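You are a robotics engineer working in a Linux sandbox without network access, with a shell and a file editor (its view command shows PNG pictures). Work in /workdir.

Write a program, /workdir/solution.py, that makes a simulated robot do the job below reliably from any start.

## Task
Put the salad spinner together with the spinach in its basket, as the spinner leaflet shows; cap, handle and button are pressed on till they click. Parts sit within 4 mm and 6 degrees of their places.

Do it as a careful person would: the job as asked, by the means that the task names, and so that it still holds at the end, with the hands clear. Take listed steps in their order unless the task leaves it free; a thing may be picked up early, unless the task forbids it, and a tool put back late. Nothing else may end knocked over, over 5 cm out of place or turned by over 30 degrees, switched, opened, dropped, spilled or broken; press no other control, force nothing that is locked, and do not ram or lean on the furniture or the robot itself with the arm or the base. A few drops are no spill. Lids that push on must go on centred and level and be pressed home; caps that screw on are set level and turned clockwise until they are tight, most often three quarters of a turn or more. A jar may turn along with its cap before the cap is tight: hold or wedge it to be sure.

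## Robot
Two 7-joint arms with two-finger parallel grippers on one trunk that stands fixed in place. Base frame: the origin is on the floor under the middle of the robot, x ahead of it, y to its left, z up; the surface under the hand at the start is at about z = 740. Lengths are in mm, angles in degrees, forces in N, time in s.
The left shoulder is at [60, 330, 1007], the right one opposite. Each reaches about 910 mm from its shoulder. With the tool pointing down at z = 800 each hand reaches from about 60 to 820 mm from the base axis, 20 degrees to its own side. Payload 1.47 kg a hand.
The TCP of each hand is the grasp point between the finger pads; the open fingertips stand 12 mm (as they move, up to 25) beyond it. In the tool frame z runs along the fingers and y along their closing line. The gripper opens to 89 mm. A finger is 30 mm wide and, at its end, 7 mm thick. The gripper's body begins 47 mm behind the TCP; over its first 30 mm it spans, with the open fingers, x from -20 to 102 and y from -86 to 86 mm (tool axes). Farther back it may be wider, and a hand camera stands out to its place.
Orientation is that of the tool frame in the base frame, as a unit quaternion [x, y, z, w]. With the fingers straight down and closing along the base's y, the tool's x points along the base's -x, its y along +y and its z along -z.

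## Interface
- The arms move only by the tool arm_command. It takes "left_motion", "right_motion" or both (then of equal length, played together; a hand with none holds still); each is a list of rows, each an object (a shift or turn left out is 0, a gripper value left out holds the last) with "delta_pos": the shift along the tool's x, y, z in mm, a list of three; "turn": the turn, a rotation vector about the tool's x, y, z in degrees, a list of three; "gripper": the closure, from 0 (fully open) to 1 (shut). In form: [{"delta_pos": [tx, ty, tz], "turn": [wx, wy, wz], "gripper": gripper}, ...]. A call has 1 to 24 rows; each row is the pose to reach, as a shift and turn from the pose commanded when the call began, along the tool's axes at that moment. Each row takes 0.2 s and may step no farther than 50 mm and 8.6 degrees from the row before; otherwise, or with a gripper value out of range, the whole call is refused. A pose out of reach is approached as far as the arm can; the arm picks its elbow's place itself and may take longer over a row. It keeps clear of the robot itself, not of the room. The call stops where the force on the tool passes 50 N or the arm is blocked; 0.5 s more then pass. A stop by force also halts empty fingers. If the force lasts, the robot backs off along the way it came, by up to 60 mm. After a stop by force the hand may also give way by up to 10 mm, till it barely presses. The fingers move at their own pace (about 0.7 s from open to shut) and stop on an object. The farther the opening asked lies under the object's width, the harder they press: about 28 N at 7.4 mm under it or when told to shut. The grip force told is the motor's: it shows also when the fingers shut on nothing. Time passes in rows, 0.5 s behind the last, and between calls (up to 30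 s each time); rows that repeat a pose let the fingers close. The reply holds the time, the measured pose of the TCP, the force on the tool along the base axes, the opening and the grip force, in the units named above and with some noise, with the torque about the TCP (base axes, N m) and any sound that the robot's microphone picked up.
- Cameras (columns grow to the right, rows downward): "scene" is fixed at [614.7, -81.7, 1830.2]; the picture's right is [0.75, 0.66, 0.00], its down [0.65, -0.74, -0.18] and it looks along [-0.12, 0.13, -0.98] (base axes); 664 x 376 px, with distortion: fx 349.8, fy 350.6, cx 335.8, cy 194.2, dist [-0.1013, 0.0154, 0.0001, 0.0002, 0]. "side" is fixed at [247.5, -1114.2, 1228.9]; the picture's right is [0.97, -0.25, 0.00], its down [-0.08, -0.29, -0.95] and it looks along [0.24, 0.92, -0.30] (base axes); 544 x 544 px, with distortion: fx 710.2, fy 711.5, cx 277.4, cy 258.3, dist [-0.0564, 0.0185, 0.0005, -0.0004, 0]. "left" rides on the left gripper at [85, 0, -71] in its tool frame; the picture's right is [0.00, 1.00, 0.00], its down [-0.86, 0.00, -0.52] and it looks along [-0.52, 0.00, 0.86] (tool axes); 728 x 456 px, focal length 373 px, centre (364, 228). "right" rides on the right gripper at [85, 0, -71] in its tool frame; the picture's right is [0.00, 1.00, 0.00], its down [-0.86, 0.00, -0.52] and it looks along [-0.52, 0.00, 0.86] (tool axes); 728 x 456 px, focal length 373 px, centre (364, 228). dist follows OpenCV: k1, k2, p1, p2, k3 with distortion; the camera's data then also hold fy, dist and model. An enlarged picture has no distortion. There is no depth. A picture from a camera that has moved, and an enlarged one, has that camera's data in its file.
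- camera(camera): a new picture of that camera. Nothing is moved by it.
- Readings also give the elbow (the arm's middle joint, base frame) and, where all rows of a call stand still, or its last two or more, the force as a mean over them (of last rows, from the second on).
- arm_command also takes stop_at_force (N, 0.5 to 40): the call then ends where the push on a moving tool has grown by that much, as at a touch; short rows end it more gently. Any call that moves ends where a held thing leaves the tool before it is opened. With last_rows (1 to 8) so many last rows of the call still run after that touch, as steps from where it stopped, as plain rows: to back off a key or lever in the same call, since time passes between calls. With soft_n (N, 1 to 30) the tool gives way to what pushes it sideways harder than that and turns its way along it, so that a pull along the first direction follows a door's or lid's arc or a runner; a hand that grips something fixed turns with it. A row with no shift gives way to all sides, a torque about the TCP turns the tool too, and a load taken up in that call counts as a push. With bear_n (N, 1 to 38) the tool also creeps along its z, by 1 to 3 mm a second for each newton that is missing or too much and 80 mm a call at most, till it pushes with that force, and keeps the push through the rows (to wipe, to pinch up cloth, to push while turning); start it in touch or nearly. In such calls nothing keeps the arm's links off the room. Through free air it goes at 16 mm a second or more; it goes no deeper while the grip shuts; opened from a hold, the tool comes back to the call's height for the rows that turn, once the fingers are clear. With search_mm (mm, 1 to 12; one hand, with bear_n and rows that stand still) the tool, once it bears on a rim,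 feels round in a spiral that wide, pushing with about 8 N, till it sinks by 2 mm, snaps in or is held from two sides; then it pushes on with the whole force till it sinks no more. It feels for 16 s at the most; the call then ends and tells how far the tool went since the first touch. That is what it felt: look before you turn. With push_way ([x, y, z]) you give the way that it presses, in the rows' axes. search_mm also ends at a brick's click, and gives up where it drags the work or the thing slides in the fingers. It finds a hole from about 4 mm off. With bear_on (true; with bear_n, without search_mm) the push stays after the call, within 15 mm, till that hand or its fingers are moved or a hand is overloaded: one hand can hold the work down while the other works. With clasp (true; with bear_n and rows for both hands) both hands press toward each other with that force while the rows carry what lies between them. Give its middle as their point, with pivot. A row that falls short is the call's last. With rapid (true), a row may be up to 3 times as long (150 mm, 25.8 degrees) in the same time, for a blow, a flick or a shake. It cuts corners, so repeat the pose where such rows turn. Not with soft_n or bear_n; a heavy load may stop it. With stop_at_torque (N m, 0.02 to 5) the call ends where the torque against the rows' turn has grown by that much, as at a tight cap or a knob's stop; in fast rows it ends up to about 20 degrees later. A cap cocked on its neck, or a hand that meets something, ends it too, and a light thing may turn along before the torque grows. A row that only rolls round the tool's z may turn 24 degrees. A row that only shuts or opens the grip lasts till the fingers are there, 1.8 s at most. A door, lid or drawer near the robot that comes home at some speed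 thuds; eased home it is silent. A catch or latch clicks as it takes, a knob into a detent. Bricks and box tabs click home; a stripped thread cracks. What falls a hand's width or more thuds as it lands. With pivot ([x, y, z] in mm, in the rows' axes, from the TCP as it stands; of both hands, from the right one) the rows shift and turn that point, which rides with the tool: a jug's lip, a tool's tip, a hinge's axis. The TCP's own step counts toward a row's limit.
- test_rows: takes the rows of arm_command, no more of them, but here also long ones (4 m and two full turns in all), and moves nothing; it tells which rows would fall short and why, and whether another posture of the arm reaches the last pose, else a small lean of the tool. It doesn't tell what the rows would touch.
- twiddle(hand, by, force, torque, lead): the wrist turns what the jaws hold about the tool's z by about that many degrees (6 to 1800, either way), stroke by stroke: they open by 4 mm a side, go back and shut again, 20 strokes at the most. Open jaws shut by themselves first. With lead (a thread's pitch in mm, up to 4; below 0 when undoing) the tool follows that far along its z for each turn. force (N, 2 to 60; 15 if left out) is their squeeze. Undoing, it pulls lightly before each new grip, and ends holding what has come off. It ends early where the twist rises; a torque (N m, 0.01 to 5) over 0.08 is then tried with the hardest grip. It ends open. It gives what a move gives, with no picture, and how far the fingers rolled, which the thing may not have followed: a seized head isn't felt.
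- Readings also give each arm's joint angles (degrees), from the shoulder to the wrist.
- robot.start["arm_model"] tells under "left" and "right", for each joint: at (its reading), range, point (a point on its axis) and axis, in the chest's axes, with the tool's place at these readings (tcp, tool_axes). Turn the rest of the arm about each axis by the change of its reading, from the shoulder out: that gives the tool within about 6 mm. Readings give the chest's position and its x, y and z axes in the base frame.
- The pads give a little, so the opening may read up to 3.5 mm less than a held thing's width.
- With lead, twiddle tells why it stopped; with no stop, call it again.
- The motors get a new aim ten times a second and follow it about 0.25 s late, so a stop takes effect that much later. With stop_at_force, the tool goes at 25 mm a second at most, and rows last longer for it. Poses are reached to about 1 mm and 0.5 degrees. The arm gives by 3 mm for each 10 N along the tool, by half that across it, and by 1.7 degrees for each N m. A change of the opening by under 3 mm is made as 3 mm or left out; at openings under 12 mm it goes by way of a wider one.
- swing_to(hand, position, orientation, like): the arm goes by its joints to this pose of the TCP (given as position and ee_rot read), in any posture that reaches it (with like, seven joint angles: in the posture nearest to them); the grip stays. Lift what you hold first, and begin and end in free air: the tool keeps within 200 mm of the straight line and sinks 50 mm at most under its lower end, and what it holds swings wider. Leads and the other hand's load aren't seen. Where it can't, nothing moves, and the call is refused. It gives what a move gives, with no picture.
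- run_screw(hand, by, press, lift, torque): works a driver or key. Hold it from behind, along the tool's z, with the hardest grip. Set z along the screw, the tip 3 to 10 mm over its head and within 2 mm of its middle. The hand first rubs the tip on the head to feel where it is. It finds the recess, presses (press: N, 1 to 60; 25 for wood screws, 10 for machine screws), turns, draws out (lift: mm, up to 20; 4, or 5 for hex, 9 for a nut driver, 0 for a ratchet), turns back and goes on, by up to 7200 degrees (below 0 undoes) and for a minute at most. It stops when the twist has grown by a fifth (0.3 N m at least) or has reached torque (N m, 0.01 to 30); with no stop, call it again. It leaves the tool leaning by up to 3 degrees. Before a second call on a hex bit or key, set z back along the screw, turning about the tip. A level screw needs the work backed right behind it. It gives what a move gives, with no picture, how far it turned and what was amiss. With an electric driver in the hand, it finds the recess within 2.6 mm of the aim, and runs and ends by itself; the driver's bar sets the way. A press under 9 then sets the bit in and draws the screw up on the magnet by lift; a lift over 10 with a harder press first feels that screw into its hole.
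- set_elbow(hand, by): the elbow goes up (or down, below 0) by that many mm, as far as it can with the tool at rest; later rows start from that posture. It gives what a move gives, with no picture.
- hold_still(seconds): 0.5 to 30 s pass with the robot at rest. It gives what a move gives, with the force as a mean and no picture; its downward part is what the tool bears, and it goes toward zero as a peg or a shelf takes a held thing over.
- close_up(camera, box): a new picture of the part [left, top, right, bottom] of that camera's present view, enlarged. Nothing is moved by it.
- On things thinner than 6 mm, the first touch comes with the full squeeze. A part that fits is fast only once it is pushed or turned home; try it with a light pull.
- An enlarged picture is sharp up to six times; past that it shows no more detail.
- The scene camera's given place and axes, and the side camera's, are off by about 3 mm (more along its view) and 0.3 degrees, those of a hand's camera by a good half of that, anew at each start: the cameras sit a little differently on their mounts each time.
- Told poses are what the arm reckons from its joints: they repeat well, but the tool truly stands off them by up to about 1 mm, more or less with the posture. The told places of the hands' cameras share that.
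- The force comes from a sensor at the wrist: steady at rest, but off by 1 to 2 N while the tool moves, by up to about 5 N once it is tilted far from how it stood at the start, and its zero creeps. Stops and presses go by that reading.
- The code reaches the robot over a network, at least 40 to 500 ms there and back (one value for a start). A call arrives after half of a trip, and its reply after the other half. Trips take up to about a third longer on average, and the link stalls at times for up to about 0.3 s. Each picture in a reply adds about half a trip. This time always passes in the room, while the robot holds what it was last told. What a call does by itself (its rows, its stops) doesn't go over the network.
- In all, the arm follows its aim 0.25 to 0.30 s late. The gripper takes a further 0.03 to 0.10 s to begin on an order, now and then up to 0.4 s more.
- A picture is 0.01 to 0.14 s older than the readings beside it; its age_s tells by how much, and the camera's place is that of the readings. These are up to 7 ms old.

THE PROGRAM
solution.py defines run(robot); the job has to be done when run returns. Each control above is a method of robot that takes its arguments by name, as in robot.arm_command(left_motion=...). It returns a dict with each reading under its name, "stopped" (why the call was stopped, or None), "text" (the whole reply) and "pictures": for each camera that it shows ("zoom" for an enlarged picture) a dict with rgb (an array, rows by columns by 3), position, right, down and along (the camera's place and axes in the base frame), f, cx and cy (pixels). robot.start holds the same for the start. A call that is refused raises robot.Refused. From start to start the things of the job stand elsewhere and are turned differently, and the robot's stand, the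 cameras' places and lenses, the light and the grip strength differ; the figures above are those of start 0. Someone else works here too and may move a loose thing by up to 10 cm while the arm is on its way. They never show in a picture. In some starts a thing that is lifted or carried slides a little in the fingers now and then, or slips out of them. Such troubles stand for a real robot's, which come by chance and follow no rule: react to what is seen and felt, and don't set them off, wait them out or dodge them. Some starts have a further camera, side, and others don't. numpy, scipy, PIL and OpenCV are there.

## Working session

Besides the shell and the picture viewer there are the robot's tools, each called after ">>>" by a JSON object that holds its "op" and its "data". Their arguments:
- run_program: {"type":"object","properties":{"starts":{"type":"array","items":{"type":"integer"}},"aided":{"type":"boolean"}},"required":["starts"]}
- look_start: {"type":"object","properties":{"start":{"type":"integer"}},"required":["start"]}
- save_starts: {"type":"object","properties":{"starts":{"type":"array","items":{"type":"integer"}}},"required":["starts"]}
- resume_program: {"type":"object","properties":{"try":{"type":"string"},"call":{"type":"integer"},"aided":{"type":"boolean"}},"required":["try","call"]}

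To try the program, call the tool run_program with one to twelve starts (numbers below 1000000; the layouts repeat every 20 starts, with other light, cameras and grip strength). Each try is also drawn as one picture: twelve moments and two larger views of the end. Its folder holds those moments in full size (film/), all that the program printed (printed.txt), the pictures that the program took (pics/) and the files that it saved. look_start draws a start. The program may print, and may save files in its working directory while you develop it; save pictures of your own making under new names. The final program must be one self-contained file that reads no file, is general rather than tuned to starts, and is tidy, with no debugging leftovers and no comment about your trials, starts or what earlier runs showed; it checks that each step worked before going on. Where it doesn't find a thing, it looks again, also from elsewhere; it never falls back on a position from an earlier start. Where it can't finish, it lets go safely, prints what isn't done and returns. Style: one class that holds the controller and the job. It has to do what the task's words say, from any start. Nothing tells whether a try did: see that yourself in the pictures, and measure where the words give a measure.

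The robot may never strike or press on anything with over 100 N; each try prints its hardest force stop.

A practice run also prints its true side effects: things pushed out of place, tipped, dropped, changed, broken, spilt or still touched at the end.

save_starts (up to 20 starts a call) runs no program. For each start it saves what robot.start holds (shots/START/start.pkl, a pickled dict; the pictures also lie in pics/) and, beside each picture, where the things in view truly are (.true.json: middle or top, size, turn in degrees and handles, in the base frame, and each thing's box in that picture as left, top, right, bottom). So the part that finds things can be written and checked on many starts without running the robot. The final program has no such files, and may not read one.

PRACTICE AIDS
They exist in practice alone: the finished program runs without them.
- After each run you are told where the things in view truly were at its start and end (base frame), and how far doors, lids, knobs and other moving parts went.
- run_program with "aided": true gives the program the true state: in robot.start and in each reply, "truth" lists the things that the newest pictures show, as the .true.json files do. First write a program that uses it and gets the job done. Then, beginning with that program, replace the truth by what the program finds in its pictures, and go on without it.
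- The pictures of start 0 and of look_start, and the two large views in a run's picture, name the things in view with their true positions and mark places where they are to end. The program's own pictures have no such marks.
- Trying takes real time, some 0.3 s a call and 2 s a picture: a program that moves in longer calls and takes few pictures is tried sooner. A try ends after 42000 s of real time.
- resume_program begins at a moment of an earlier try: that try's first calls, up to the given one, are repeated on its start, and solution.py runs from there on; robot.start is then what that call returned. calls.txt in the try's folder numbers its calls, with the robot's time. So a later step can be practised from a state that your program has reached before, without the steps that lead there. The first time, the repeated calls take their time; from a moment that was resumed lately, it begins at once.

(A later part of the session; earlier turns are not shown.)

>>> {"op": "run_program", "data": {"starts": [100,101,102,103,104,105,106,107,108,109,111,117], "aided": true}}

```text
start 100: the program ran to its end; ended at 21 s after 23 calls; force stops 0; side effects: none; picture: runs/015_start100/film.png
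truly, at the start (base frame, mm): spinner bowl middle [584.0, 96.0, 788.0], turned -92.0 degrees; spinner basket middle [614.0, 298.0, 780.0], turned -90.0 degrees; bunch of fresh spinach middle [659.0, 424.0, 764.0], turned 21.0 degrees; bunch of fresh spinach middle [588.0, 425.0, 764.0], turned -30.0 degrees; bunch of fresh spinach middle [449.0, 229.0, 764.0], turned -46.0 degrees; drive disc middle [480.0, 402.0, 765.0], turned -90.0 degrees; spinner lid middle [601.0, -148.0, 760.0], turned -90.0 degrees; small gear middle [545.0, -300.0, 752.0], turned 61.0 degrees; crank wheel middle [459.0, -154.0, 757.0], turned -159.0 degrees; axle cap middle [655.0, -282.0, 751.0], turned 177.0 degrees; crank handle middle [411.0, -278.0, 755.0], turned -115.0 degrees; brake button middle [459.0, -322.0, 759.0], turned 1.0 degrees; grey tray middle [548.0, 350.0, 745.0], turned -90.0 degrees; grey tray middle [548.0, -190.0, 745.0], turned -90.0 degrees
truly, at the end (base frame, mm): spinner bowl middle [584.0, 96.0, 788.0], turned -92.0 degrees; spinner basket middle [614.0, 298.0, 780.0], turned -90.0 degrees; bunch of fresh spinach middle [659.0, 424.0, 764.0], turned 21.0 degrees; bunch of fresh spinach middle [588.0, 425.0, 764.0], turned -30.0 degrees; bunch of fresh spinach middle [449.0, 229.0, 764.0], turned -46.0 degrees; drive disc middle [480.0, 402.0, 765.0], turned -90.0 degrees; spinner lid middle [601.0, -148.0, 760.0], turned -90.0 degrees; small gear middle [545.0, -300.0, 752.0], turned 61.0 degrees; crank wheel middle [459.0, -154.0, 757.0], turned -159.0 degrees; axle cap middle [655.0, -282.0, 751.0], turned 177.0 degrees; crank handle middle [411.0, -278.0, 755.0], turned -115.0 degrees; brake button middle [459.0, -322.0, 759.0], turned 1.0 degrees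; grey tray middle [548.0, 350.0, 745.0], turned -90.0 degrees; grey tray middle [548.0, -190.0, 745.0], turned -90.0 degrees; spinner leaflet middle [843.0, 119.0, 873.0], turned -84.0 degrees
ow 2: the arm would meet the robot's body; short by 379.0 mm and 0.0 degrees; another posture of the arm reaches the last pose)", 'right hand would fall short': "row 2, 3 (row 2: the arm would meet the robot's body; short by 379.0 mm and 0.0 degrees; another posture of the arm reaches the last pose)", 'truth': [{'name': 'spinner bowl', 'centre': [584.0, 96.0, 788.0], 'size': [172.0, 172.0, 95.0], 'yaw': -92.0, 'tilt': 0, 'foot_top_z': [740.0, 835.0]}, {'name': 'spinner basket', 'centre': [614.0, 298.0, 780.0], 'size': [148.0, 148.0, 72.0], 'yaw': -90.0, 'tilt': 0, 'foot_top_z': [744.0, 816.0]}, {'name': 'bunch of fresh spinach', 'centre': [659.0, 424.0, 764.0], 'size': [40.0, 40.0, 40.0], 'yaw': 21.0, 'tilt': 0, 'foot_top_z': [744.0, 784.0]}, {'name': 'bunch of fresh spinach', 'centre': [588.0, 425.0, 764.0], 'size': [40.0, 40.0, 40.0], 'yaw': -30.0, 'tilt': 0, 'foot_top_z': [744.0, 784.0]}, {'name': 'bunch of fresh spinach', 'centre': [449.0, 229.0, 764.0], 'size': [40.0, 40.0, 40.0], 'yaw': -46.0, 'tilt': 0, 'foot_top_z': [744.0, 784.0]}, {'name': 'drive disc', 'centre': [480.0, 402.0, 765.0], 'size': [150.0, 150.0, 43.0], 'yaw': -90.0, 'tilt': 0, 'foot_top_z': [744.0, 787.0]}, {'name': 'spinner lid', 'centre': [601.0, -148.0, 760.0], 'size': [178.0, 174.0, 33.0], 'yaw': -90.0, 'tilt': 0, 'foot_top_z': [744.0, 777.0]}, {'name': 'small gear', 'centre': [545.0, -300.0, 752.0], 'size': [23.0, 23.0, 16.0], 'yaw': 61.0, 'tilt': 0, 'foot_top_z': [744.0, 760.0]}, {'name': 'crank wheel', 'centre': [459.0, -154.0, 757.0], 'size': [58.0, 58.0, 27.0], 'yaw': -159.0, 'tilt': 0, 'foot_top_z':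 [744.0, 771.0]}, {'name': 'axle cap', 'centre': [655.0, -282.0, 751.0], 'size': [19.0, 19.0, 15.0], 'yaw': 177.0, 'tilt': 0, 'foot_top_z': [744.0, 759.0]}, {'name': 'crank handle', 'centre': [411.0, -278.0, 755.0], 'size': [23.0, 23.0, 36.0], 'yaw': -115.0, 'tilt': 84, 'foot_top_z': [742.0, 768.0]}, {'name': 'brake button', 'centre': [459.0, -322.0, 759.0], 'size': [26.0, 26.0, 30.0], 'yaw': 1.0, 'tilt': 0, 'foot_top_z': [744.0, 774.0]}, {'name': 'grey tray', 'centre': [548.0, 350.0, 745.0], 'size': [290.0, 310.0, 11.0], 'yaw': -90.0, 'tilt': 0, 'foot_top_z': [740.0, 751.0]}, {'name': 'grey tray', 'centre': [548.0, -190.0, 745.0], 'size': [290.0, 310.0, 11.0], 'yaw': -90.0, 'tilt': 0, 'foot_top_z': [740.0, 751.0]}, {'name': 'spinner leaflet', 'centre': [843.0, 119.0, 873.0], 'size': [420.0, 193.0, 265.0], 'yaw': -84.0, 'tilt': 0, 'foot_top_z': [740.0, 1005.0]}], 'pictures': {}}

start 101: the program ran to its end; ended at 26 s after 23 calls; force stops 0; side effects: none; picture: runs/015_start101/film.png
truly, at the start (base frame, mm): spinner bowl middle [579.0, 27.0, 788.0], turned -76.0 degrees; spinner basket middle [649.0, 251.0, 780.0], turned -89.0 degrees; bunch of fresh spinach middle [687.0, 399.0, 764.0], turned -89.0 degrees; bunch of fresh spinach middle [620.0, 378.0, 764.0], turned -29.0 degrees; bunch of fresh spinach middle [527.0, 207.0, 764.0], turned -111.0 degrees; drive disc middle [512.0, 352.0, 765.0], turned -89.0 degrees; spinner lid middle [651.0, -198.0, 760.0], turned -90.0 degrees; small gear middle [693.0, -368.0, 752.0], turned -113.0 degrees; crank wheel middle [498.0, -132.0, 757.0], turned -132.0 degrees; axle cap middle [523.0, -267.0, 751.0], turned 145.0 degrees; crank handle middle [463.0, -258.0, 755.0], turned -117.0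 degrees; brake button middle [573.0, -340.0, 759.0], turned -94.0 degrees; grey tray middle [582.0, 302.0, 745.0], turned -89.0 degrees; grey tray middle [598.0, -240.0, 745.0], turned -90.0 degrees
truly, at the end (base frame, mm): spinner bowl middle [579.0, 27.0, 788.0], turned -76.0 degrees; spinner basket middle [649.0, 251.0, 780.0], turned -89.0 degrees; bunch of fresh spinach middle [687.0, 399.0, 764.0], turned -89.0 degrees; bunch of fresh spinach middle [620.0, 378.0, 764.0], turned -29.0 degrees; bunch of fresh spinach middle [527.0, 207.0, 764.0], turned -111.0 degrees; drive disc middle [512.0, 352.0, 765.0], turned -89.0 degrees; spinner lid middle [651.0, -198.0, 760.0], turned -90.0 degrees; small gear middle [693.0, -368.0, 752.0], turned -113.0 degrees; crank wheel middle [498.0, -132.0, 757.0], turned -132.0 degrees; axle cap middle [523.0, -267.0, 751.0], turned 145.0 degrees; crank handle middle [463.0, -258.0, 755.0], turned -117.0 degrees; brake button middle [573.0, -340.0, 759.0], turned -94.0 degrees; grey tray middle [582.0, 302.0, 745.0], turned -89.0 degrees; grey tray middle [598.0, -240.0, 745.0], turned -90.0 degrees
62.6] [25.5, 8.7, -28.0, 94.7, 28.7, 79.8, 82.2] roll 81.6 stretch 522 None
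{'stopped': None, 'text': "right hand would fall short: row 2, 3 (row 2: the arm would meet the robot's body; short by 470.0 mm and 0.0 degrees; another posture of the arm reaches the last pose)", 'right hand would fall short': "row 2, 3 (row 2: the arm would meet the robot's body; short by 470.0 mm and 0.0 degrees; another posture of the arm reaches the last pose)", 'truth': [{'name': 'spinner bowl', 'centre': [579.0, 27.0, 788.0], 'size': [172.0, 172.0, 95.0], 'yaw': -76.0, 'tilt': 0, 'foot_top_z': [740.0, 835.0]}, {'name': 'spinner basket', 'centre': [649.0, 251.0, 780.0], 'size': [148.0, 148.0, 72.0], 'yaw': -89.0, 'tilt': 0, 'foot_top_z': [744.0, 816.0]}, {'name': 'bunch of fresh spinach', 'centre': [687.0, 399.0, 764.0], 'size': [40.0, 40.0, 40.0], 'yaw': -89.0, 'tilt': 0, 'foot_top_z': [744.0, 784.0]}, {'name': 'bunch of fresh spinach', 'centre': [620.0, 378.0, 764.0], 'size': [40.0, 40.0, 40.0], 'yaw': -29.0, 'tilt': 0, 'foot_top_z': [744.0, 784.0]}, {'name': 'bunch of fresh spinach', 'centre': [527.0, 207.0, 764.0], 'size': [40.0, 40.0, 40.0], 'yaw': -111.0, 'tilt': 0, 'foot_top_z': [744.0, 784.0]}, {'name': 'drive disc', 'centre': [512.0, 352.0, 765.0], 'size': [150.0, 150.0, 43.0], 'yaw': -89.0, 'tilt': 0, 'foot_top_z': [744.0, 787.0]}, {'name': 'spinner lid', 'centre': [651.0, -198.0, 760.0], 'size': [178.0, 174.0, 33.0], 'yaw': -90.0, 'tilt': 0, 'foot_top_z': [744.0, 777.0]}, {'name': 'small gear', 'centre': [693.0, -368.0, 752.0], 'size': [23.0, 23.0, 16.0], 'yaw': -113.0, 'tilt': 0, 'foot_top_z': [744.0, 760.0]}, {'name': 'crank wheel', 'centre': [498.0, -132.0, 757.0], 'size': [58.0, 58.0, 27.0], 'yaw': -132.0, 'tilt': 0, 'foot_top_z': [744.0, 771.0]}, {'name': 'axle cap', 'centre': [523.0, -267.0, 751.0], 'size': [19.0, 19.0, 15.0], 'yaw': 145.0, 'tilt':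 0, 'foot_top_z': [744.0, 759.0]}, {'name': 'crank handle', 'centre': [463.0, -258.0, 755.0], 'size': [23.0, 23.0, 36.0], 'yaw': -117.0, 'tilt': 84, 'foot_top_z': [742.0, 768.0]}, {'name': 'brake button', 'centre': [573.0, -340.0, 759.0], 'size': [26.0, 26.0, 30.0], 'yaw': -94.0, 'tilt': 0, 'foot_top_z': [744.0, 774.0]}, {'name': 'grey tray', 'centre': [582.0, 302.0, 745.0], 'size': [290.0, 310.0, 11.0], 'yaw': -89.0, 'tilt': 0, 'foot_top_z': [740.0, 751.0]}, {'name': 'grey tray', 'centre': [598.0, -240.0, 745.0], 'size': [290.0, 310.0, 11.0], 'yaw': -90.0, 'tilt': 0, 'foot_top_z': [740.0, 751.0]}], 'pictures': {}}

start 102: the program ran to its end; ended at 27 s after 23 calls; force stops 0; side effects: none; picture: runs/015_start102/film.png
truly, at the start (base frame, mm): spinner bowl middle [498.0, 76.0, 788.0], turned 101.0 degrees; spinner basket middle [564.0, 298.0, 780.0], turned -90.0 degrees; bunch of fresh spinach middle [680.0, 473.0, 760.0], turned -104.0 degrees; bunch of fresh spinach middle [547.0, 424.0, 764.0], turned 104.0 degrees; bunch of fresh spinach middle [442.0, 260.0, 764.0], turned 158.0 degrees; drive disc middle [430.0, 402.0, 765.0], turned -90.0 degrees; spinner lid middle [551.0, -148.0, 760.0], turned -90.0 degrees; small gear middle [494.0, -296.0, 752.0], turned -99.0 degrees; crank wheel middle [381.0, -141.0, 757.0], turned 79.0 degrees; axle cap middle [542.0, -271.0, 751.0], turned -23.0 degrees; crank handle middle [359.0, -228.0, 755.0], turned 93.0 degrees; brake button middle [417.0, -257.0, 759.0], turned -34.0 degrees; grey tray middle [498.0, 350.0, 745.0], turned -90.0 degrees; grey tray middle [498.0, -190.0, 745.0], turned -90.0 degrees
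truly, at the end (base frame, mm): spinner bowl middle [498.0, 76.0, 788.0], turned 101.0 degrees; spinner basket middle [564.0, 298.0, 780.0], turned -90.0 degrees; bunch of fresh spinach middle [680.0, 473.0, 760.0], turned -104.0 degrees; bunch of fresh spinach middle [547.0, 424.0, 764.0], turned 104.0 degrees; bunch of fresh spinach middle [442.0, 260.0, 764.0], turned 158.0 degrees; drive disc middle [430.0, 402.0, 765.0], turned -90.0 degrees; spinner lid middle [551.0, -148.0, 760.0], turned -90.0 degrees; small gear middle [494.0, -296.0, 752.0], turned -99.0 degrees; crank wheel middle [381.0, -141.0, 757.0], turned 79.0 degrees; axle cap middle [542.0, -271.0, 751.0], turned -23.0 degrees; crank handle middle [359.0, -228.0, 755.0], turned 93.0 degrees; brake button middle [417.0, -257.0, 759.0], turned -34.0 degrees; grey tray middle [498.0, -190.0, 745.0], turned -90.0 degrees; grey tray middle [498.0, 350.0, 745.0], turned -90.0 degrees; spinner leaflet middle [782.0, 34.0, 873.0], turned -92.0 degrees
ow 2: the arm would meet the robot's body; short by 519.0 mm and 0.0 degrees; another posture of the arm reaches the last pose)", 'right hand would fall short': "row 2, 3 (row 2: the arm would meet the robot's body; short by 519.0 mm and 0.0 degrees; another posture of the arm reaches the last pose)", 'truth': [{'name': 'spinner bowl', 'centre': [498.0, 76.0, 788.0], 'size': [172.0, 172.0, 95.0], 'yaw': 101.0, 'tilt': 0, 'foot_top_z': [740.0, 835.0]}, {'name': 'spinner basket', 'centre': [564.0, 298.0, 780.0], 'size': [148.0, 148.0, 72.0], 'yaw': -90.0, 'tilt': 0, 'foot_top_z': [744.0, 816.0]}, {'name': 'bunch of fresh spinach', 'centre': [680.0, 473.0, 760.0], 'size': [40.0, 40.0, 40.0], 'yaw': -104.0, 'tilt': 0, 'foot_top_z': [740.0, 780.0]}, {'name': 'bunch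 of fresh spinach', 'centre': [547.0, 424.0, 764.0], 'size': [40.0, 40.0, 40.0], 'yaw': 104.0, 'tilt': 0, 'foot_top_z': [744.0, 784.0]}, {'name': 'bunch of fresh spinach', 'centre': [442.0, 260.0, 764.0], 'size': [40.0, 40.0, 40.0], 'yaw': 158.0, 'tilt': 0, 'foot_top_z': [744.0, 784.0]}, {'name': 'drive disc', 'centre': [430.0, 402.0, 765.0], 'size': [150.0, 150.0, 43.0], 'yaw': -90.0, 'tilt': 0, 'foot_top_z': [744.0, 787.0]}, {'name': 'spinner lid', 'centre': [551.0, -148.0, 760.0], 'size': [178.0, 174.0, 33.0], 'yaw': -90.0, 'tilt': 0, 'foot_top_z': [744.0, 777.0]}, {'name': 'small gear', 'centre': [494.0, -296.0, 752.0], 'size': [23.0, 23.0, 16.0], 'yaw': -99.0, 'tilt': 0, 'foot_top_z': [744.0, 760.0]}, {'name': 'crank wheel', 'centre': [381.0, -141.0, 757.0], 'size': [58.0, 58.0, 27.0], 'yaw': 79.0, 'tilt': 0, 'foot_top_z': [744.0, 771.0]}, {'name': 'axle cap', 'centre': [542.0, -271.0, 751.0], 'size': [19.0, 19.0, 15.0], 'yaw': -23.0, 'tilt': 0, 'foot_top_z': [744.0, 759.0]}, {'name': 'crank handle', 'centre': [359.0, -228.0, 755.0], 'size': [23.0, 23.0, 36.0], 'yaw': 93.0, 'tilt': 84, 'foot_top_z': [742.0, 768.0]}, {'name': 'brake button', 'centre': [417.0, -257.0, 759.0], 'size': [26.0, 26.0, 30.0], 'yaw': -34.0, 'tilt': 0, 'foot_top_z': [744.0, 774.0]}, {'name': 'grey tray', 'centre': [498.0, -190.0, 745.0], 'size': [290.0, 310.0, 11.0], 'yaw': -90.0, 'tilt': 0, 'foot_top_z': [740.0, 751.0]}, {'name': 'grey tray', 'centre': [498.0, 350.0, 745.0], 'size': [290.0, 310.0, 11.0], 'yaw': -90.0, 'tilt': 0, 'foot_top_z': [740.0, 751.0]}, {'name': 'spinner leaflet', 'centre': [782.0, 34.0, 873.0], 'size': [420.0, 193.0, 265.0], 'yaw': -92.0, 'tilt': 0, 'foot_top_z': [740.0, 1005.0]}], 'pictures': {}}

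start 103: the program ran to its end; ended at 26 s after 23 calls; force stops 0; side effects: none; picture: runs/015_start103/film.png
truly, at the start (base frame, mm): spinner bowl middle [620.0, 25.0, 788.0], turned -95.0 degrees; spinner basket middle [651.0, 256.0, 780.0], turned -85.0 degrees; bunch of fresh spinach middle [681.0, 406.0, 764.0], turned -85.0 degrees; bunch of fresh spinach middle [615.0, 381.0, 764.0], turned -25.0 degrees; bunch of fresh spinach middle [528.0, 210.0, 764.0], turned 118.0 degrees; drive disc middle [509.0, 349.0, 765.0], turned -85.0 degrees; spinner lid middle [651.0, -198.0, 760.0], turned -90.0 degrees; small gear middle [587.0, -338.0, 752.0], turned -128.0 degrees; crank wheel middle [491.0, -133.0, 757.0], turned -120.0 degrees; axle cap middle [633.0, -340.0, 751.0], turned -90.0 degrees; crank handle middle [532.0, -249.0, 755.0], turned -153.0 degrees; brake button middle [681.0, -348.0, 759.0], turned 99.0 degrees; grey tray middle [598.0, -240.0, 745.0], turned -90.0 degrees; grey tray middle [581.0, 303.0, 745.0], turned -85.0 degrees
truly, at the end (base frame, mm): spinner bowl middle [620.0, 25.0, 788.0], turned -95.0 degrees; spinner basket middle [651.0, 256.0, 780.0], turned -85.0 degrees; bunch of fresh spinach middle [681.0, 406.0, 764.0], turned -85.0 degrees; bunch of fresh spinach middle [615.0, 381.0, 764.0], turned -25.0 degrees; bunch of fresh spinach middle [528.0, 210.0, 764.0], turned 118.0 degrees; drive disc middle [509.0, 349.0, 765.0], turned -85.0 degrees; spinner lid middle [651.0, -198.0, 760.0], turned -90.0 degrees; small gear middle [587.0, -338.0, 752.0], turned -128.0 degrees; crank wheel middle [491.0, -133.0, 757.0], turned -120.0 degrees; axle cap middle [633.0, -340.0, 751.0],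 turned -90.0 degrees; crank handle middle [532.0, -249.0, 755.0], turned -153.0 degrees; brake button middle [681.0, -348.0, 759.0], turned 99.0 degrees; grey tray middle [598.0, -240.0, 745.0], turned -90.0 degrees; grey tray middle [581.0, 303.0, 745.0], turned -85.0 degrees; spinner leaflet middle [878.0, 135.0, 873.0], turned -86.0 degrees
: the arm would meet the robot's body; short by 435.0 mm and 0.0 degrees; another posture of the arm reaches the last pose)", 'right hand would fall short': "row 2, 3 (row 2: the arm would meet the robot's body; short by 435.0 mm and 0.0 degrees; another posture of the arm reaches the last pose)", 'truth': [{'name': 'spinner bowl', 'centre': [620.0, 25.0, 788.0], 'size': [172.0, 172.0, 95.0], 'yaw': -95.0, 'tilt': 0, 'foot_top_z': [740.0, 835.0]}, {'name': 'spinner basket', 'centre': [651.0, 256.0, 780.0], 'size': [148.0, 148.0, 72.0], 'yaw': -85.0, 'tilt': 0, 'foot_top_z': [744.0, 816.0]}, {'name': 'bunch of fresh spinach', 'centre': [681.0, 406.0, 764.0], 'size': [40.0, 40.0, 40.0], 'yaw': -85.0, 'tilt': 0, 'foot_top_z': [744.0, 784.0]}, {'name': 'bunch of fresh spinach', 'centre': [615.0, 381.0, 764.0], 'size': [40.0, 40.0, 40.0], 'yaw': -25.0, 'tilt': 0, 'foot_top_z': [744.0, 784.0]}, {'name': 'bunch of fresh spinach', 'centre': [528.0, 210.0, 764.0], 'size': [40.0, 40.0, 40.0], 'yaw': 118.0, 'tilt': 0, 'foot_top_z': [744.0, 784.0]}, {'name': 'drive disc', 'centre': [509.0, 349.0, 765.0], 'size': [150.0, 150.0, 43.0], 'yaw': -85.0, 'tilt': 0, 'foot_top_z': [744.0, 787.0]}, {'name': 'spinner lid', 'centre': [651.0, -198.0, 760.0], 'size': [178.0, 174.0, 33.0], 'yaw': -90.0, 'tilt': 0, 'foot_top_z': [744.0, 777.0]}, {'name': 'small gear', 'centre': [587.0, -338.0, 752.0], 'size': [23.0, 23.0, 16.0], 'yaw': -128.0, 'tilt': 0, 'foot_top_z':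 [744.0, 760.0]}, {'name': 'crank wheel', 'centre': [491.0, -133.0, 757.0], 'size': [58.0, 58.0, 27.0], 'yaw': -120.0, 'tilt': 0, 'foot_top_z': [744.0, 771.0]}, {'name': 'axle cap', 'centre': [633.0, -340.0, 751.0], 'size': [19.0, 19.0, 15.0], 'yaw': -90.0, 'tilt': 0, 'foot_top_z': [744.0, 759.0]}, {'name': 'crank handle', 'centre': [532.0, -249.0, 755.0], 'size': [23.0, 23.0, 36.0], 'yaw': -153.0, 'tilt': 84, 'foot_top_z': [742.0, 768.0]}, {'name': 'brake button', 'centre': [681.0, -348.0, 759.0], 'size': [26.0, 26.0, 30.0], 'yaw': 99.0, 'tilt': 0, 'foot_top_z': [744.0, 774.0]}, {'name': 'grey tray', 'centre': [598.0, -240.0, 745.0], 'size': [290.0, 310.0, 11.0], 'yaw': -90.0, 'tilt': 0, 'foot_top_z': [740.0, 751.0]}, {'name': 'grey tray', 'centre': [581.0, 303.0, 745.0], 'size': [290.0, 310.0, 11.0], 'yaw': -85.0, 'tilt': 0, 'foot_top_z': [740.0, 751.0]}, {'name': 'spinner leaflet', 'centre': [878.0, 135.0, 873.0], 'size': [420.0, 193.0, 265.0], 'yaw': -86.0, 'tilt': 0, 'foot_top_z': [740.0, 1005.0]}], 'pictures': {}}

start 104: the program ran to its end; ended at 23 s after 23 calls; force stops 0; side effects: none; picture: runs/015_start104/film.png
truly, at the start (base frame, mm): spinner bowl middle [642.0, -23.0, 788.0], turned -89.0 degrees; spinner basket middle [695.0, 193.0, 780.0], turned -93.0 degrees; bunch of fresh spinach middle [745.0, 337.0, 764.0], turned -93.0 degrees; bunch of fresh spinach middle [676.0, 321.0, 764.0], turned -33.0 degrees; bunch of fresh spinach middle [579.0, 181.0, 764.0], turned 79.0 degrees; drive disc middle [567.0, 304.0, 765.0], turned -93.0 degrees; spinner lid middle [701.0, -248.0, 760.0], turned -90.0 degrees; small gear middle [654.0, -413.0, 752.0], turned 164.0 degrees; crank wheel middle [533.0, -196.0, 757.0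], turned -132.0 degrees; axle cap middle [628.0, -367.0, 751.0], turned -75.0 degrees; crank handle middle [537.0, -271.0, 755.0], turned 84.0 degrees; brake button middle [578.0, -403.0, 759.0], turned 87.0 degrees; grey tray middle [632.0, 248.0, 745.0], turned -93.0 degrees; grey tray middle [648.0, -290.0, 745.0], turned -90.0 degrees
truly, at the end (base frame, mm): spinner bowl middle [642.0, -23.0, 788.0], turned -89.0 degrees; spinner basket middle [695.0, 193.0, 780.0], turned -93.0 degrees; bunch of fresh spinach middle [745.0, 337.0, 764.0], turned -93.0 degrees; bunch of fresh spinach middle [676.0, 321.0, 764.0], turned -33.0 degrees; bunch of fresh spinach middle [579.0, 181.0, 764.0], turned 79.0 degrees; drive disc middle [567.0, 304.0, 765.0], turned -93.0 degrees; spinner lid middle [701.0, -248.0, 760.0], turned -90.0 degrees; small gear middle [654.0, -413.0, 752.0], turned 164.0 degrees; crank wheel middle [533.0, -196.0, 757.0], turned -132.0 degrees; axle cap middle [628.0, -367.0, 751.0], turned -75.0 degrees; crank handle middle [537.0, -271.0, 755.0], turned 84.0 degrees; brake button middle [578.0, -403.0, 759.0], turned 87.0 degrees; grey tray middle [648.0, -290.0, 745.0], turned -90.0 degrees; grey tray middle [632.0, 248.0, 745.0], turned -93.0 degrees; spinner leaflet middle [951.0, 52.0, 873.0], turned -86.0 degrees
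ow 2: the arm would meet the robot's body; short by 440.0 mm and 0.0 degrees; another posture of the arm reaches the last pose)", 'right hand would fall short': "row 2, 3 (row 2: the arm would meet the robot's body; short by 440.0 mm and 0.0 degrees; another posture of the arm reaches the last pose)", 'truth': [{'name': 'spinner bowl', 'centre': [642.0, -23.0, 788.0], 'size': [172.0, 172.0, 95.0], 'yaw': -89.0, 'tilt': 0, 'foot_top_z': [740.0, 835.0]}, {'name': 'spinner basket', 'centre': [695.0, 193.0, 780.0], 'size': [148.0, 148.0, 72.0], 'yaw': -93.0, 'tilt': 0, 'foot_top_z': [744.0, 816.0]}, {'name': 'bunch of fresh spinach', 'centre': [745.0, 337.0, 764.0], 'size': [40.0, 40.0, 40.0], 'yaw': -93.0, 'tilt': 0, 'foot_top_z': [744.0, 784.0]}, {'name': 'bunch of fresh spinach', 'centre': [676.0, 321.0, 764.0], 'size': [40.0, 40.0, 40.0], 'yaw': -33.0, 'tilt': 0, 'foot_top_z': [744.0, 784.0]}, {'name': 'bunch of fresh spinach', 'centre': [579.0, 181.0, 764.0], 'size': [40.0, 40.0, 40.0], 'yaw': 79.0, 'tilt': 0, 'foot_top_z': [744.0, 784.0]}, {'name': 'drive disc', 'centre': [567.0, 304.0, 765.0], 'size': [150.0, 150.0, 43.0], 'yaw': -93.0, 'tilt': 0, 'foot_top_z': [744.0, 787.0]}, {'name': 'spinner lid', 'centre': [701.0, -248.0, 760.0], 'size': [178.0, 174.0, 33.0], 'yaw': -90.0, 'tilt': 0, 'foot_top_z': [744.0, 777.0]}, {'name': 'small gear', 'centre': [654.0, -413.0, 752.0], 'size': [23.0, 23.0, 16.0], 'yaw': 164.0, 'tilt': 0, 'foot_top_z': [744.0, 760.0]}, {'name': 'crank wheel', 'centre': [533.0, -196.0, 757.0], 'size': [58.0, 58.0, 27.0], 'yaw': -132.0, 'tilt': 0, 'foot_top_z': [744.0, 771.0]}, {'name': 'axle cap', 'centre': [628.0, -367.0, 751.0], 'size': [19.0, 19.0, 15.0], 'yaw': -75.0, 'tilt': 0, 'foot_top_z': [744.0, 759.0]}, {'name': 'crank handle', 'centre':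 [537.0, -271.0, 755.0], 'size': [23.0, 23.0, 36.0], 'yaw': 84.0, 'tilt': 84, 'foot_top_z': [741.0, 768.0]}, {'name': 'brake button', 'centre': [578.0, -403.0, 759.0], 'size': [26.0, 26.0, 30.0], 'yaw': 87.0, 'tilt': 0, 'foot_top_z': [744.0, 774.0]}, {'name': 'grey tray', 'centre': [648.0, -290.0, 745.0], 'size': [290.0, 310.0, 11.0], 'yaw': -90.0, 'tilt': 0, 'foot_top_z': [740.0, 751.0]}, {'name': 'grey tray', 'centre': [632.0, 248.0, 745.0], 'size': [290.0, 310.0, 11.0], 'yaw': -93.0, 'tilt': 0, 'foot_top_z': [740.0, 751.0]}, {'name': 'spinner leaflet', 'centre': [951.0, 52.0, 873.0], 'size': [420.0, 193.0, 265.0], 'yaw': -86.0, 'tilt': 0, 'foot_top_z': [740.0, 1005.0]}], 'pictures': {}}

start 105: the program ran to its end; ended at 23 s after 23 calls; force stops 0; side effects: none; picture: runs/015_start105/film.png
truly, at the start (base frame, mm): spinner bowl middle [643.0, 36.0, 788.0], turned -94.0 degrees; spinner basket middle [708.0, 248.0, 780.0], turned -91.0 degrees; bunch of fresh spinach middle [776.0, 363.0, 764.0], turned -133.0 degrees; bunch of fresh spinach middle [684.0, 375.0, 764.0], turned -31.0 degrees; bunch of fresh spinach middle [526.0, 204.0, 764.0], turned -87.0 degrees; drive disc middle [576.0, 354.0, 765.0], turned -91.0 degrees; spinner lid middle [701.0, -198.0, 760.0], turned -90.0 degrees; small gear middle [706.0, -322.0, 752.0], turned -80.0 degrees; crank wheel middle [528.0, -136.0, 757.0], turned 105.0 degrees; axle cap middle [576.0, -307.0, 751.0], turned -47.0 degrees; crank handle middle [536.0, -295.0, 755.0], turned 78.0 degrees; brake button middle [626.0, -317.0, 759.0], turned 115.0 degrees; grey tray middle [648.0, -240.0, 745.0], turned -90.0 degrees; grey tray middle [643.0, 301.0, 745.0], turned -91.0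 degrees
truly, at the end (base frame, mm): spinner bowl middle [643.0, 36.0, 788.0], turned -94.0 degrees; spinner basket middle [708.0, 248.0, 780.0], turned -91.0 degrees; bunch of fresh spinach middle [776.0, 363.0, 764.0], turned -133.0 degrees; bunch of fresh spinach middle [684.0, 375.0, 764.0], turned -31.0 degrees; bunch of fresh spinach middle [526.0, 204.0, 764.0], turned -87.0 degrees; drive disc middle [576.0, 354.0, 765.0], turned -91.0 degrees; spinner lid middle [701.0, -198.0, 760.0], turned -90.0 degrees; small gear middle [706.0, -322.0, 752.0], turned -80.0 degrees; crank wheel middle [528.0, -136.0, 757.0], turned 105.0 degrees; axle cap middle [576.0, -307.0, 751.0], turned -47.0 degrees; crank handle middle [536.0, -295.0, 755.0], turned 78.0 degrees; brake button middle [626.0, -317.0, 759.0], turned 115.0 degrees; grey tray middle [643.0, 301.0, 745.0], turned -91.0 degrees; grey tray middle [648.0, -240.0, 745.0], turned -90.0 degrees; spinner leaflet middle [949.0, -26.0, 873.0], turned -89.0 degrees
 2: the arm would meet the robot's body; short by 404.0 mm and 0.0 degrees; another posture of the arm reaches the last pose)", 'right hand would fall short': "row 2, 3 (row 2: the arm would meet the robot's body; short by 404.0 mm and 0.0 degrees; another posture of the arm reaches the last pose)", 'truth': [{'name': 'spinner bowl', 'centre': [643.0, 36.0, 788.0], 'size': [172.0, 172.0, 95.0], 'yaw': -94.0, 'tilt': 0, 'foot_top_z': [740.0, 835.0]}, {'name': 'spinner basket', 'centre': [708.0, 248.0, 780.0], 'size': [148.0, 148.0, 72.0], 'yaw': -91.0, 'tilt': 0, 'foot_top_z': [744.0, 816.0]}, {'name': 'bunch of fresh spinach', 'centre': [776.0, 363.0, 764.0], 'size': [40.0, 40.0, 40.0], 'yaw': -133.0, 'tilt': 0, 'foot_top_z': [744.0, 784.0]}, {'name':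 'bunch of fresh spinach', 'centre': [684.0, 375.0, 764.0], 'size': [40.0, 40.0, 40.0], 'yaw': -31.0, 'tilt': 0, 'foot_top_z': [744.0, 784.0]}, {'name': 'bunch of fresh spinach', 'centre': [526.0, 204.0, 764.0], 'size': [40.0, 40.0, 40.0], 'yaw': -87.0, 'tilt': 0, 'foot_top_z': [744.0, 784.0]}, {'name': 'drive disc', 'centre': [576.0, 354.0, 765.0], 'size': [150.0, 150.0, 43.0], 'yaw': -91.0, 'tilt': 0, 'foot_top_z': [744.0, 787.0]}, {'name': 'spinner lid', 'centre': [701.0, -198.0, 760.0], 'size': [178.0, 174.0, 33.0], 'yaw': -90.0, 'tilt': 0, 'foot_top_z': [744.0, 777.0]}, {'name': 'small gear', 'centre': [706.0, -322.0, 752.0], 'size': [23.0, 23.0, 16.0], 'yaw': -80.0, 'tilt': 0, 'foot_top_z': [744.0, 760.0]}, {'name': 'crank wheel', 'centre': [528.0, -136.0, 757.0], 'size': [58.0, 58.0, 27.0], 'yaw': 105.0, 'tilt': 0, 'foot_top_z': [744.0, 771.0]}, {'name': 'axle cap', 'centre': [576.0, -307.0, 751.0], 'size': [19.0, 19.0, 15.0], 'yaw': -47.0, 'tilt': 0, 'foot_top_z': [744.0, 759.0]}, {'name': 'crank handle', 'centre': [536.0, -295.0, 755.0], 'size': [23.0, 23.0, 36.0], 'yaw': 78.0, 'tilt': 84, 'foot_top_z': [742.0, 768.0]}, {'name': 'brake button', 'centre': [626.0, -317.0, 759.0], 'size': [26.0, 26.0, 30.0], 'yaw': 115.0, 'tilt': 0, 'foot_top_z': [744.0, 774.0]}, {'name': 'grey tray', 'centre': [643.0, 301.0, 745.0], 'size': [290.0, 310.0, 11.0], 'yaw': -91.0, 'tilt': 0, 'foot_top_z': [740.0, 751.0]}, {'name': 'grey tray', 'centre': [648.0, -240.0, 745.0], 'size': [290.0, 310.0, 11.0], 'yaw': -90.0, 'tilt': 0, 'foot_top_z': [740.0, 751.0]}, {'name': 'spinner leaflet', 'centre': [949.0, -26.0, 873.0], 'size': [420.0, 193.0, 265.0], 'yaw': -89.0, 'tilt': 0, 'foot_top_z': [740.0, 1005.0]}], 'pictures': {}}

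start 106: the program ran to its end; ended at 25 s after 23 calls; force stops 0; side effects: none; picture: runs/015_start106/film.png
truly, at the start (base frame, mm): spinner bowl middle [494.0, -16.0, 788.0], turned -108.0 degrees; spinner basket middle [614.0, 198.0, 780.0], turned -90.0 degrees; bunch of fresh spinach middle [656.0, 345.0, 764.0], turned -90.0 degrees; bunch of fresh spinach middle [588.0, 325.0, 764.0], turned -30.0 degrees; bunch of fresh spinach middle [442.0, 137.0, 764.0], turned -141.0 degrees; drive disc middle [480.0, 302.0, 765.0], turned -90.0 degrees; spinner lid middle [601.0, -248.0, 760.0], turned -90.0 degrees; small gear middle [545.0, -418.0, 752.0], turned 115.0 degrees; crank wheel middle [466.0, -207.0, 757.0], turned -169.0 degrees; axle cap middle [489.0, -330.0, 751.0], turned -12.0 degrees; crank handle middle [434.0, -328.0, 755.0], turned -163.0 degrees; brake button middle [488.0, -378.0, 759.0], turned 105.0 degrees; grey tray middle [548.0, 250.0, 745.0], turned -90.0 degrees; grey tray middle [548.0, -290.0, 745.0], turned -90.0 degrees; spinner leaflet middle [817.0, 67.0, 873.0], turned -91.0 degrees
truly, at the end (base frame, mm): spinner bowl middle [494.0, -16.0, 788.0], turned -108.0 degrees; spinner basket middle [614.0, 198.0, 780.0], turned -90.0 degrees; bunch of fresh spinach middle [656.0, 345.0, 764.0], turned -90.0 degrees; bunch of fresh spinach middle [588.0, 325.0, 764.0], turned -30.0 degrees; bunch of fresh spinach middle [442.0, 137.0, 764.0], turned -141.0 degrees; drive disc middle [480.0, 302.0, 765.0], turned -90.0 degrees; spinner lid middle [601.0, -248.0, 760.0], turned -90.0 degrees; small gear middle [545.0, -418.0, 752.0], turned 115.0 degrees; crank wheel middle [466.0, -207.0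, 757.0], turned -169.0 degrees; axle cap middle [489.0, -330.0, 751.0], turned -12.0 degrees; crank handle middle [434.0, -328.0, 755.0], turned -163.0 degrees; brake button middle [488.0, -378.0, 759.0], turned 105.0 degrees; grey tray middle [548.0, 250.0, 745.0], turned -90.0 degrees; grey tray middle [548.0, -290.0, 745.0], turned -90.0 degrees; spinner leaflet middle [817.0, 67.0, 873.0], turned -91.0 degrees
the arm would meet the robot's body; short by 570.0 mm and 0.0 degrees; another posture of the arm reaches the last pose)", 'right hand would fall short': "row 2, 3 (row 2: the arm would meet the robot's body; short by 570.0 mm and 0.0 degrees; another posture of the arm reaches the last pose)", 'truth': [{'name': 'spinner bowl', 'centre': [494.0, -16.0, 788.0], 'size': [172.0, 172.0, 95.0], 'yaw': -108.0, 'tilt': 0, 'foot_top_z': [740.0, 835.0]}, {'name': 'spinner basket', 'centre': [614.0, 198.0, 780.0], 'size': [148.0, 148.0, 72.0], 'yaw': -90.0, 'tilt': 0, 'foot_top_z': [744.0, 816.0]}, {'name': 'bunch of fresh spinach', 'centre': [656.0, 345.0, 764.0], 'size': [40.0, 40.0, 40.0], 'yaw': -90.0, 'tilt': 0, 'foot_top_z': [744.0, 784.0]}, {'name': 'bunch of fresh spinach', 'centre': [588.0, 325.0, 764.0], 'size': [40.0, 40.0, 40.0], 'yaw': -30.0, 'tilt': 0, 'foot_top_z': [744.0, 784.0]}, {'name': 'bunch of fresh spinach', 'centre': [442.0, 137.0, 764.0], 'size': [40.0, 40.0, 40.0], 'yaw': -141.0, 'tilt': 0, 'foot_top_z': [744.0, 784.0]}, {'name': 'drive disc', 'centre': [480.0, 302.0, 765.0], 'size': [150.0, 150.0, 43.0], 'yaw': -90.0, 'tilt': 0, 'foot_top_z': [744.0, 787.0]}, {'name': 'spinner lid', 'centre': [601.0, -248.0, 760.0], 'size': [178.0, 174.0, 33.0], 'yaw': -90.0, 'tilt': 0, 'foot_top_z': [744.0, 777.0]}, {'name': 'small gear', 'centre': [545.0,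 -418.0, 752.0], 'size': [23.0, 23.0, 16.0], 'yaw': 115.0, 'tilt': 0, 'foot_top_z': [744.0, 760.0]}, {'name': 'crank wheel', 'centre': [466.0, -207.0, 757.0], 'size': [58.0, 58.0, 27.0], 'yaw': -169.0, 'tilt': 0, 'foot_top_z': [744.0, 771.0]}, {'name': 'axle cap', 'centre': [489.0, -330.0, 751.0], 'size': [19.0, 19.0, 15.0], 'yaw': -12.0, 'tilt': 0, 'foot_top_z': [744.0, 759.0]}, {'name': 'crank handle', 'centre': [434.0, -328.0, 755.0], 'size': [23.0, 23.0, 36.0], 'yaw': -163.0, 'tilt': 84, 'foot_top_z': [742.0, 768.0]}, {'name': 'brake button', 'centre': [488.0, -378.0, 759.0], 'size': [26.0, 26.0, 30.0], 'yaw': 105.0, 'tilt': 0, 'foot_top_z': [744.0, 774.0]}, {'name': 'grey tray', 'centre': [548.0, 250.0, 745.0], 'size': [290.0, 310.0, 11.0], 'yaw': -90.0, 'tilt': 0, 'foot_top_z': [740.0, 751.0]}, {'name': 'grey tray', 'centre': [548.0, -290.0, 745.0], 'size': [290.0, 310.0, 11.0], 'yaw': -90.0, 'tilt': 0, 'foot_top_z': [740.0, 751.0]}, {'name': 'spinner leaflet', 'centre': [817.0, 67.0, 873.0], 'size': [420.0, 193.0, 265.0], 'yaw': -91.0, 'tilt': 0, 'foot_top_z': [740.0, 1005.0]}], 'pictures': {}}

start 107: the program ran to its end; ended at 21 s after 23 calls; force stops 0; side effects: none; picture: runs/015_start107/film.png
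truly, at the start (base frame, mm): spinner bowl middle [407.0, -25.0, 788.0], turned 169.0 degrees; spinner basket middle [502.0, 197.0, 780.0], turned -88.0 degrees; bunch of fresh spinach middle [540.0, 345.0, 764.0], turned -88.0 degrees; bunch of fresh spinach middle [472.0, 324.0, 764.0], turned -28.0 degrees; bunch of fresh spinach middle [357.0, 169.0, 764.0], turned 81.0 degrees; drive disc middle [365.0, 298.0, 765.0], turned -88.0 degrees; spinner lid middle [501.0, -248.0, 760.0], turned -90.0 degrees; small gear middle [541.0, -389.0, 752.0], turned -168.0 degrees; crank wheel middle [338.0, -215.0, 757.0], turned -143.0 degrees; axle cap middle [501.0, -411.0, 751.0], turned 165.0 degrees; crank handle middle [321.0, -267.0, 755.0], turned 101.0 degrees; brake button middle [358.0, -416.0, 759.0], turned 49.0 degrees; grey tray middle [448.0, -290.0, 745.0], turned -90.0 degrees; grey tray middle [434.0, 247.0, 745.0], turned -88.0 degrees; spinner leaflet middle [742.0, 12.0, 873.0], turned -92.0 degrees
truly, at the end (base frame, mm): spinner bowl middle [407.0, -25.0, 788.0], turned 169.0 degrees; spinner basket middle [502.0, 197.0, 780.0], turned -88.0 degrees; bunch of fresh spinach middle [540.0, 345.0, 764.0], turned -88.0 degrees; bunch of fresh spinach middle [472.0, 324.0, 764.0], turned -28.0 degrees; bunch of fresh spinach middle [357.0, 169.0, 764.0], turned 81.0 degrees; drive disc middle [365.0, 298.0, 765.0], turned -88.0 degrees; spinner lid middle [501.0, -248.0, 760.0], turned -90.0 degrees; small gear middle [541.0, -389.0, 752.0], turned -168.0 degrees; crank wheel middle [338.0, -215.0, 757.0], turned -143.0 degrees; axle cap middle [501.0, -411.0, 751.0], turned 165.0 degrees; crank handle middle [321.0, -267.0, 755.0], turned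 101.0 degrees; brake button middle [358.0, -416.0, 759.0], turned 49.0 degrees; grey tray middle [434.0, 247.0, 745.0], turned -88.0 degrees; grey tray middle [448.0, -290.0, 745.0], turned -90.0 degrees
62.3] [15.7, -26.7, -19.4, 128.2, 15.7, 78.3, 84.9] roll 70.8 stretch 393 None
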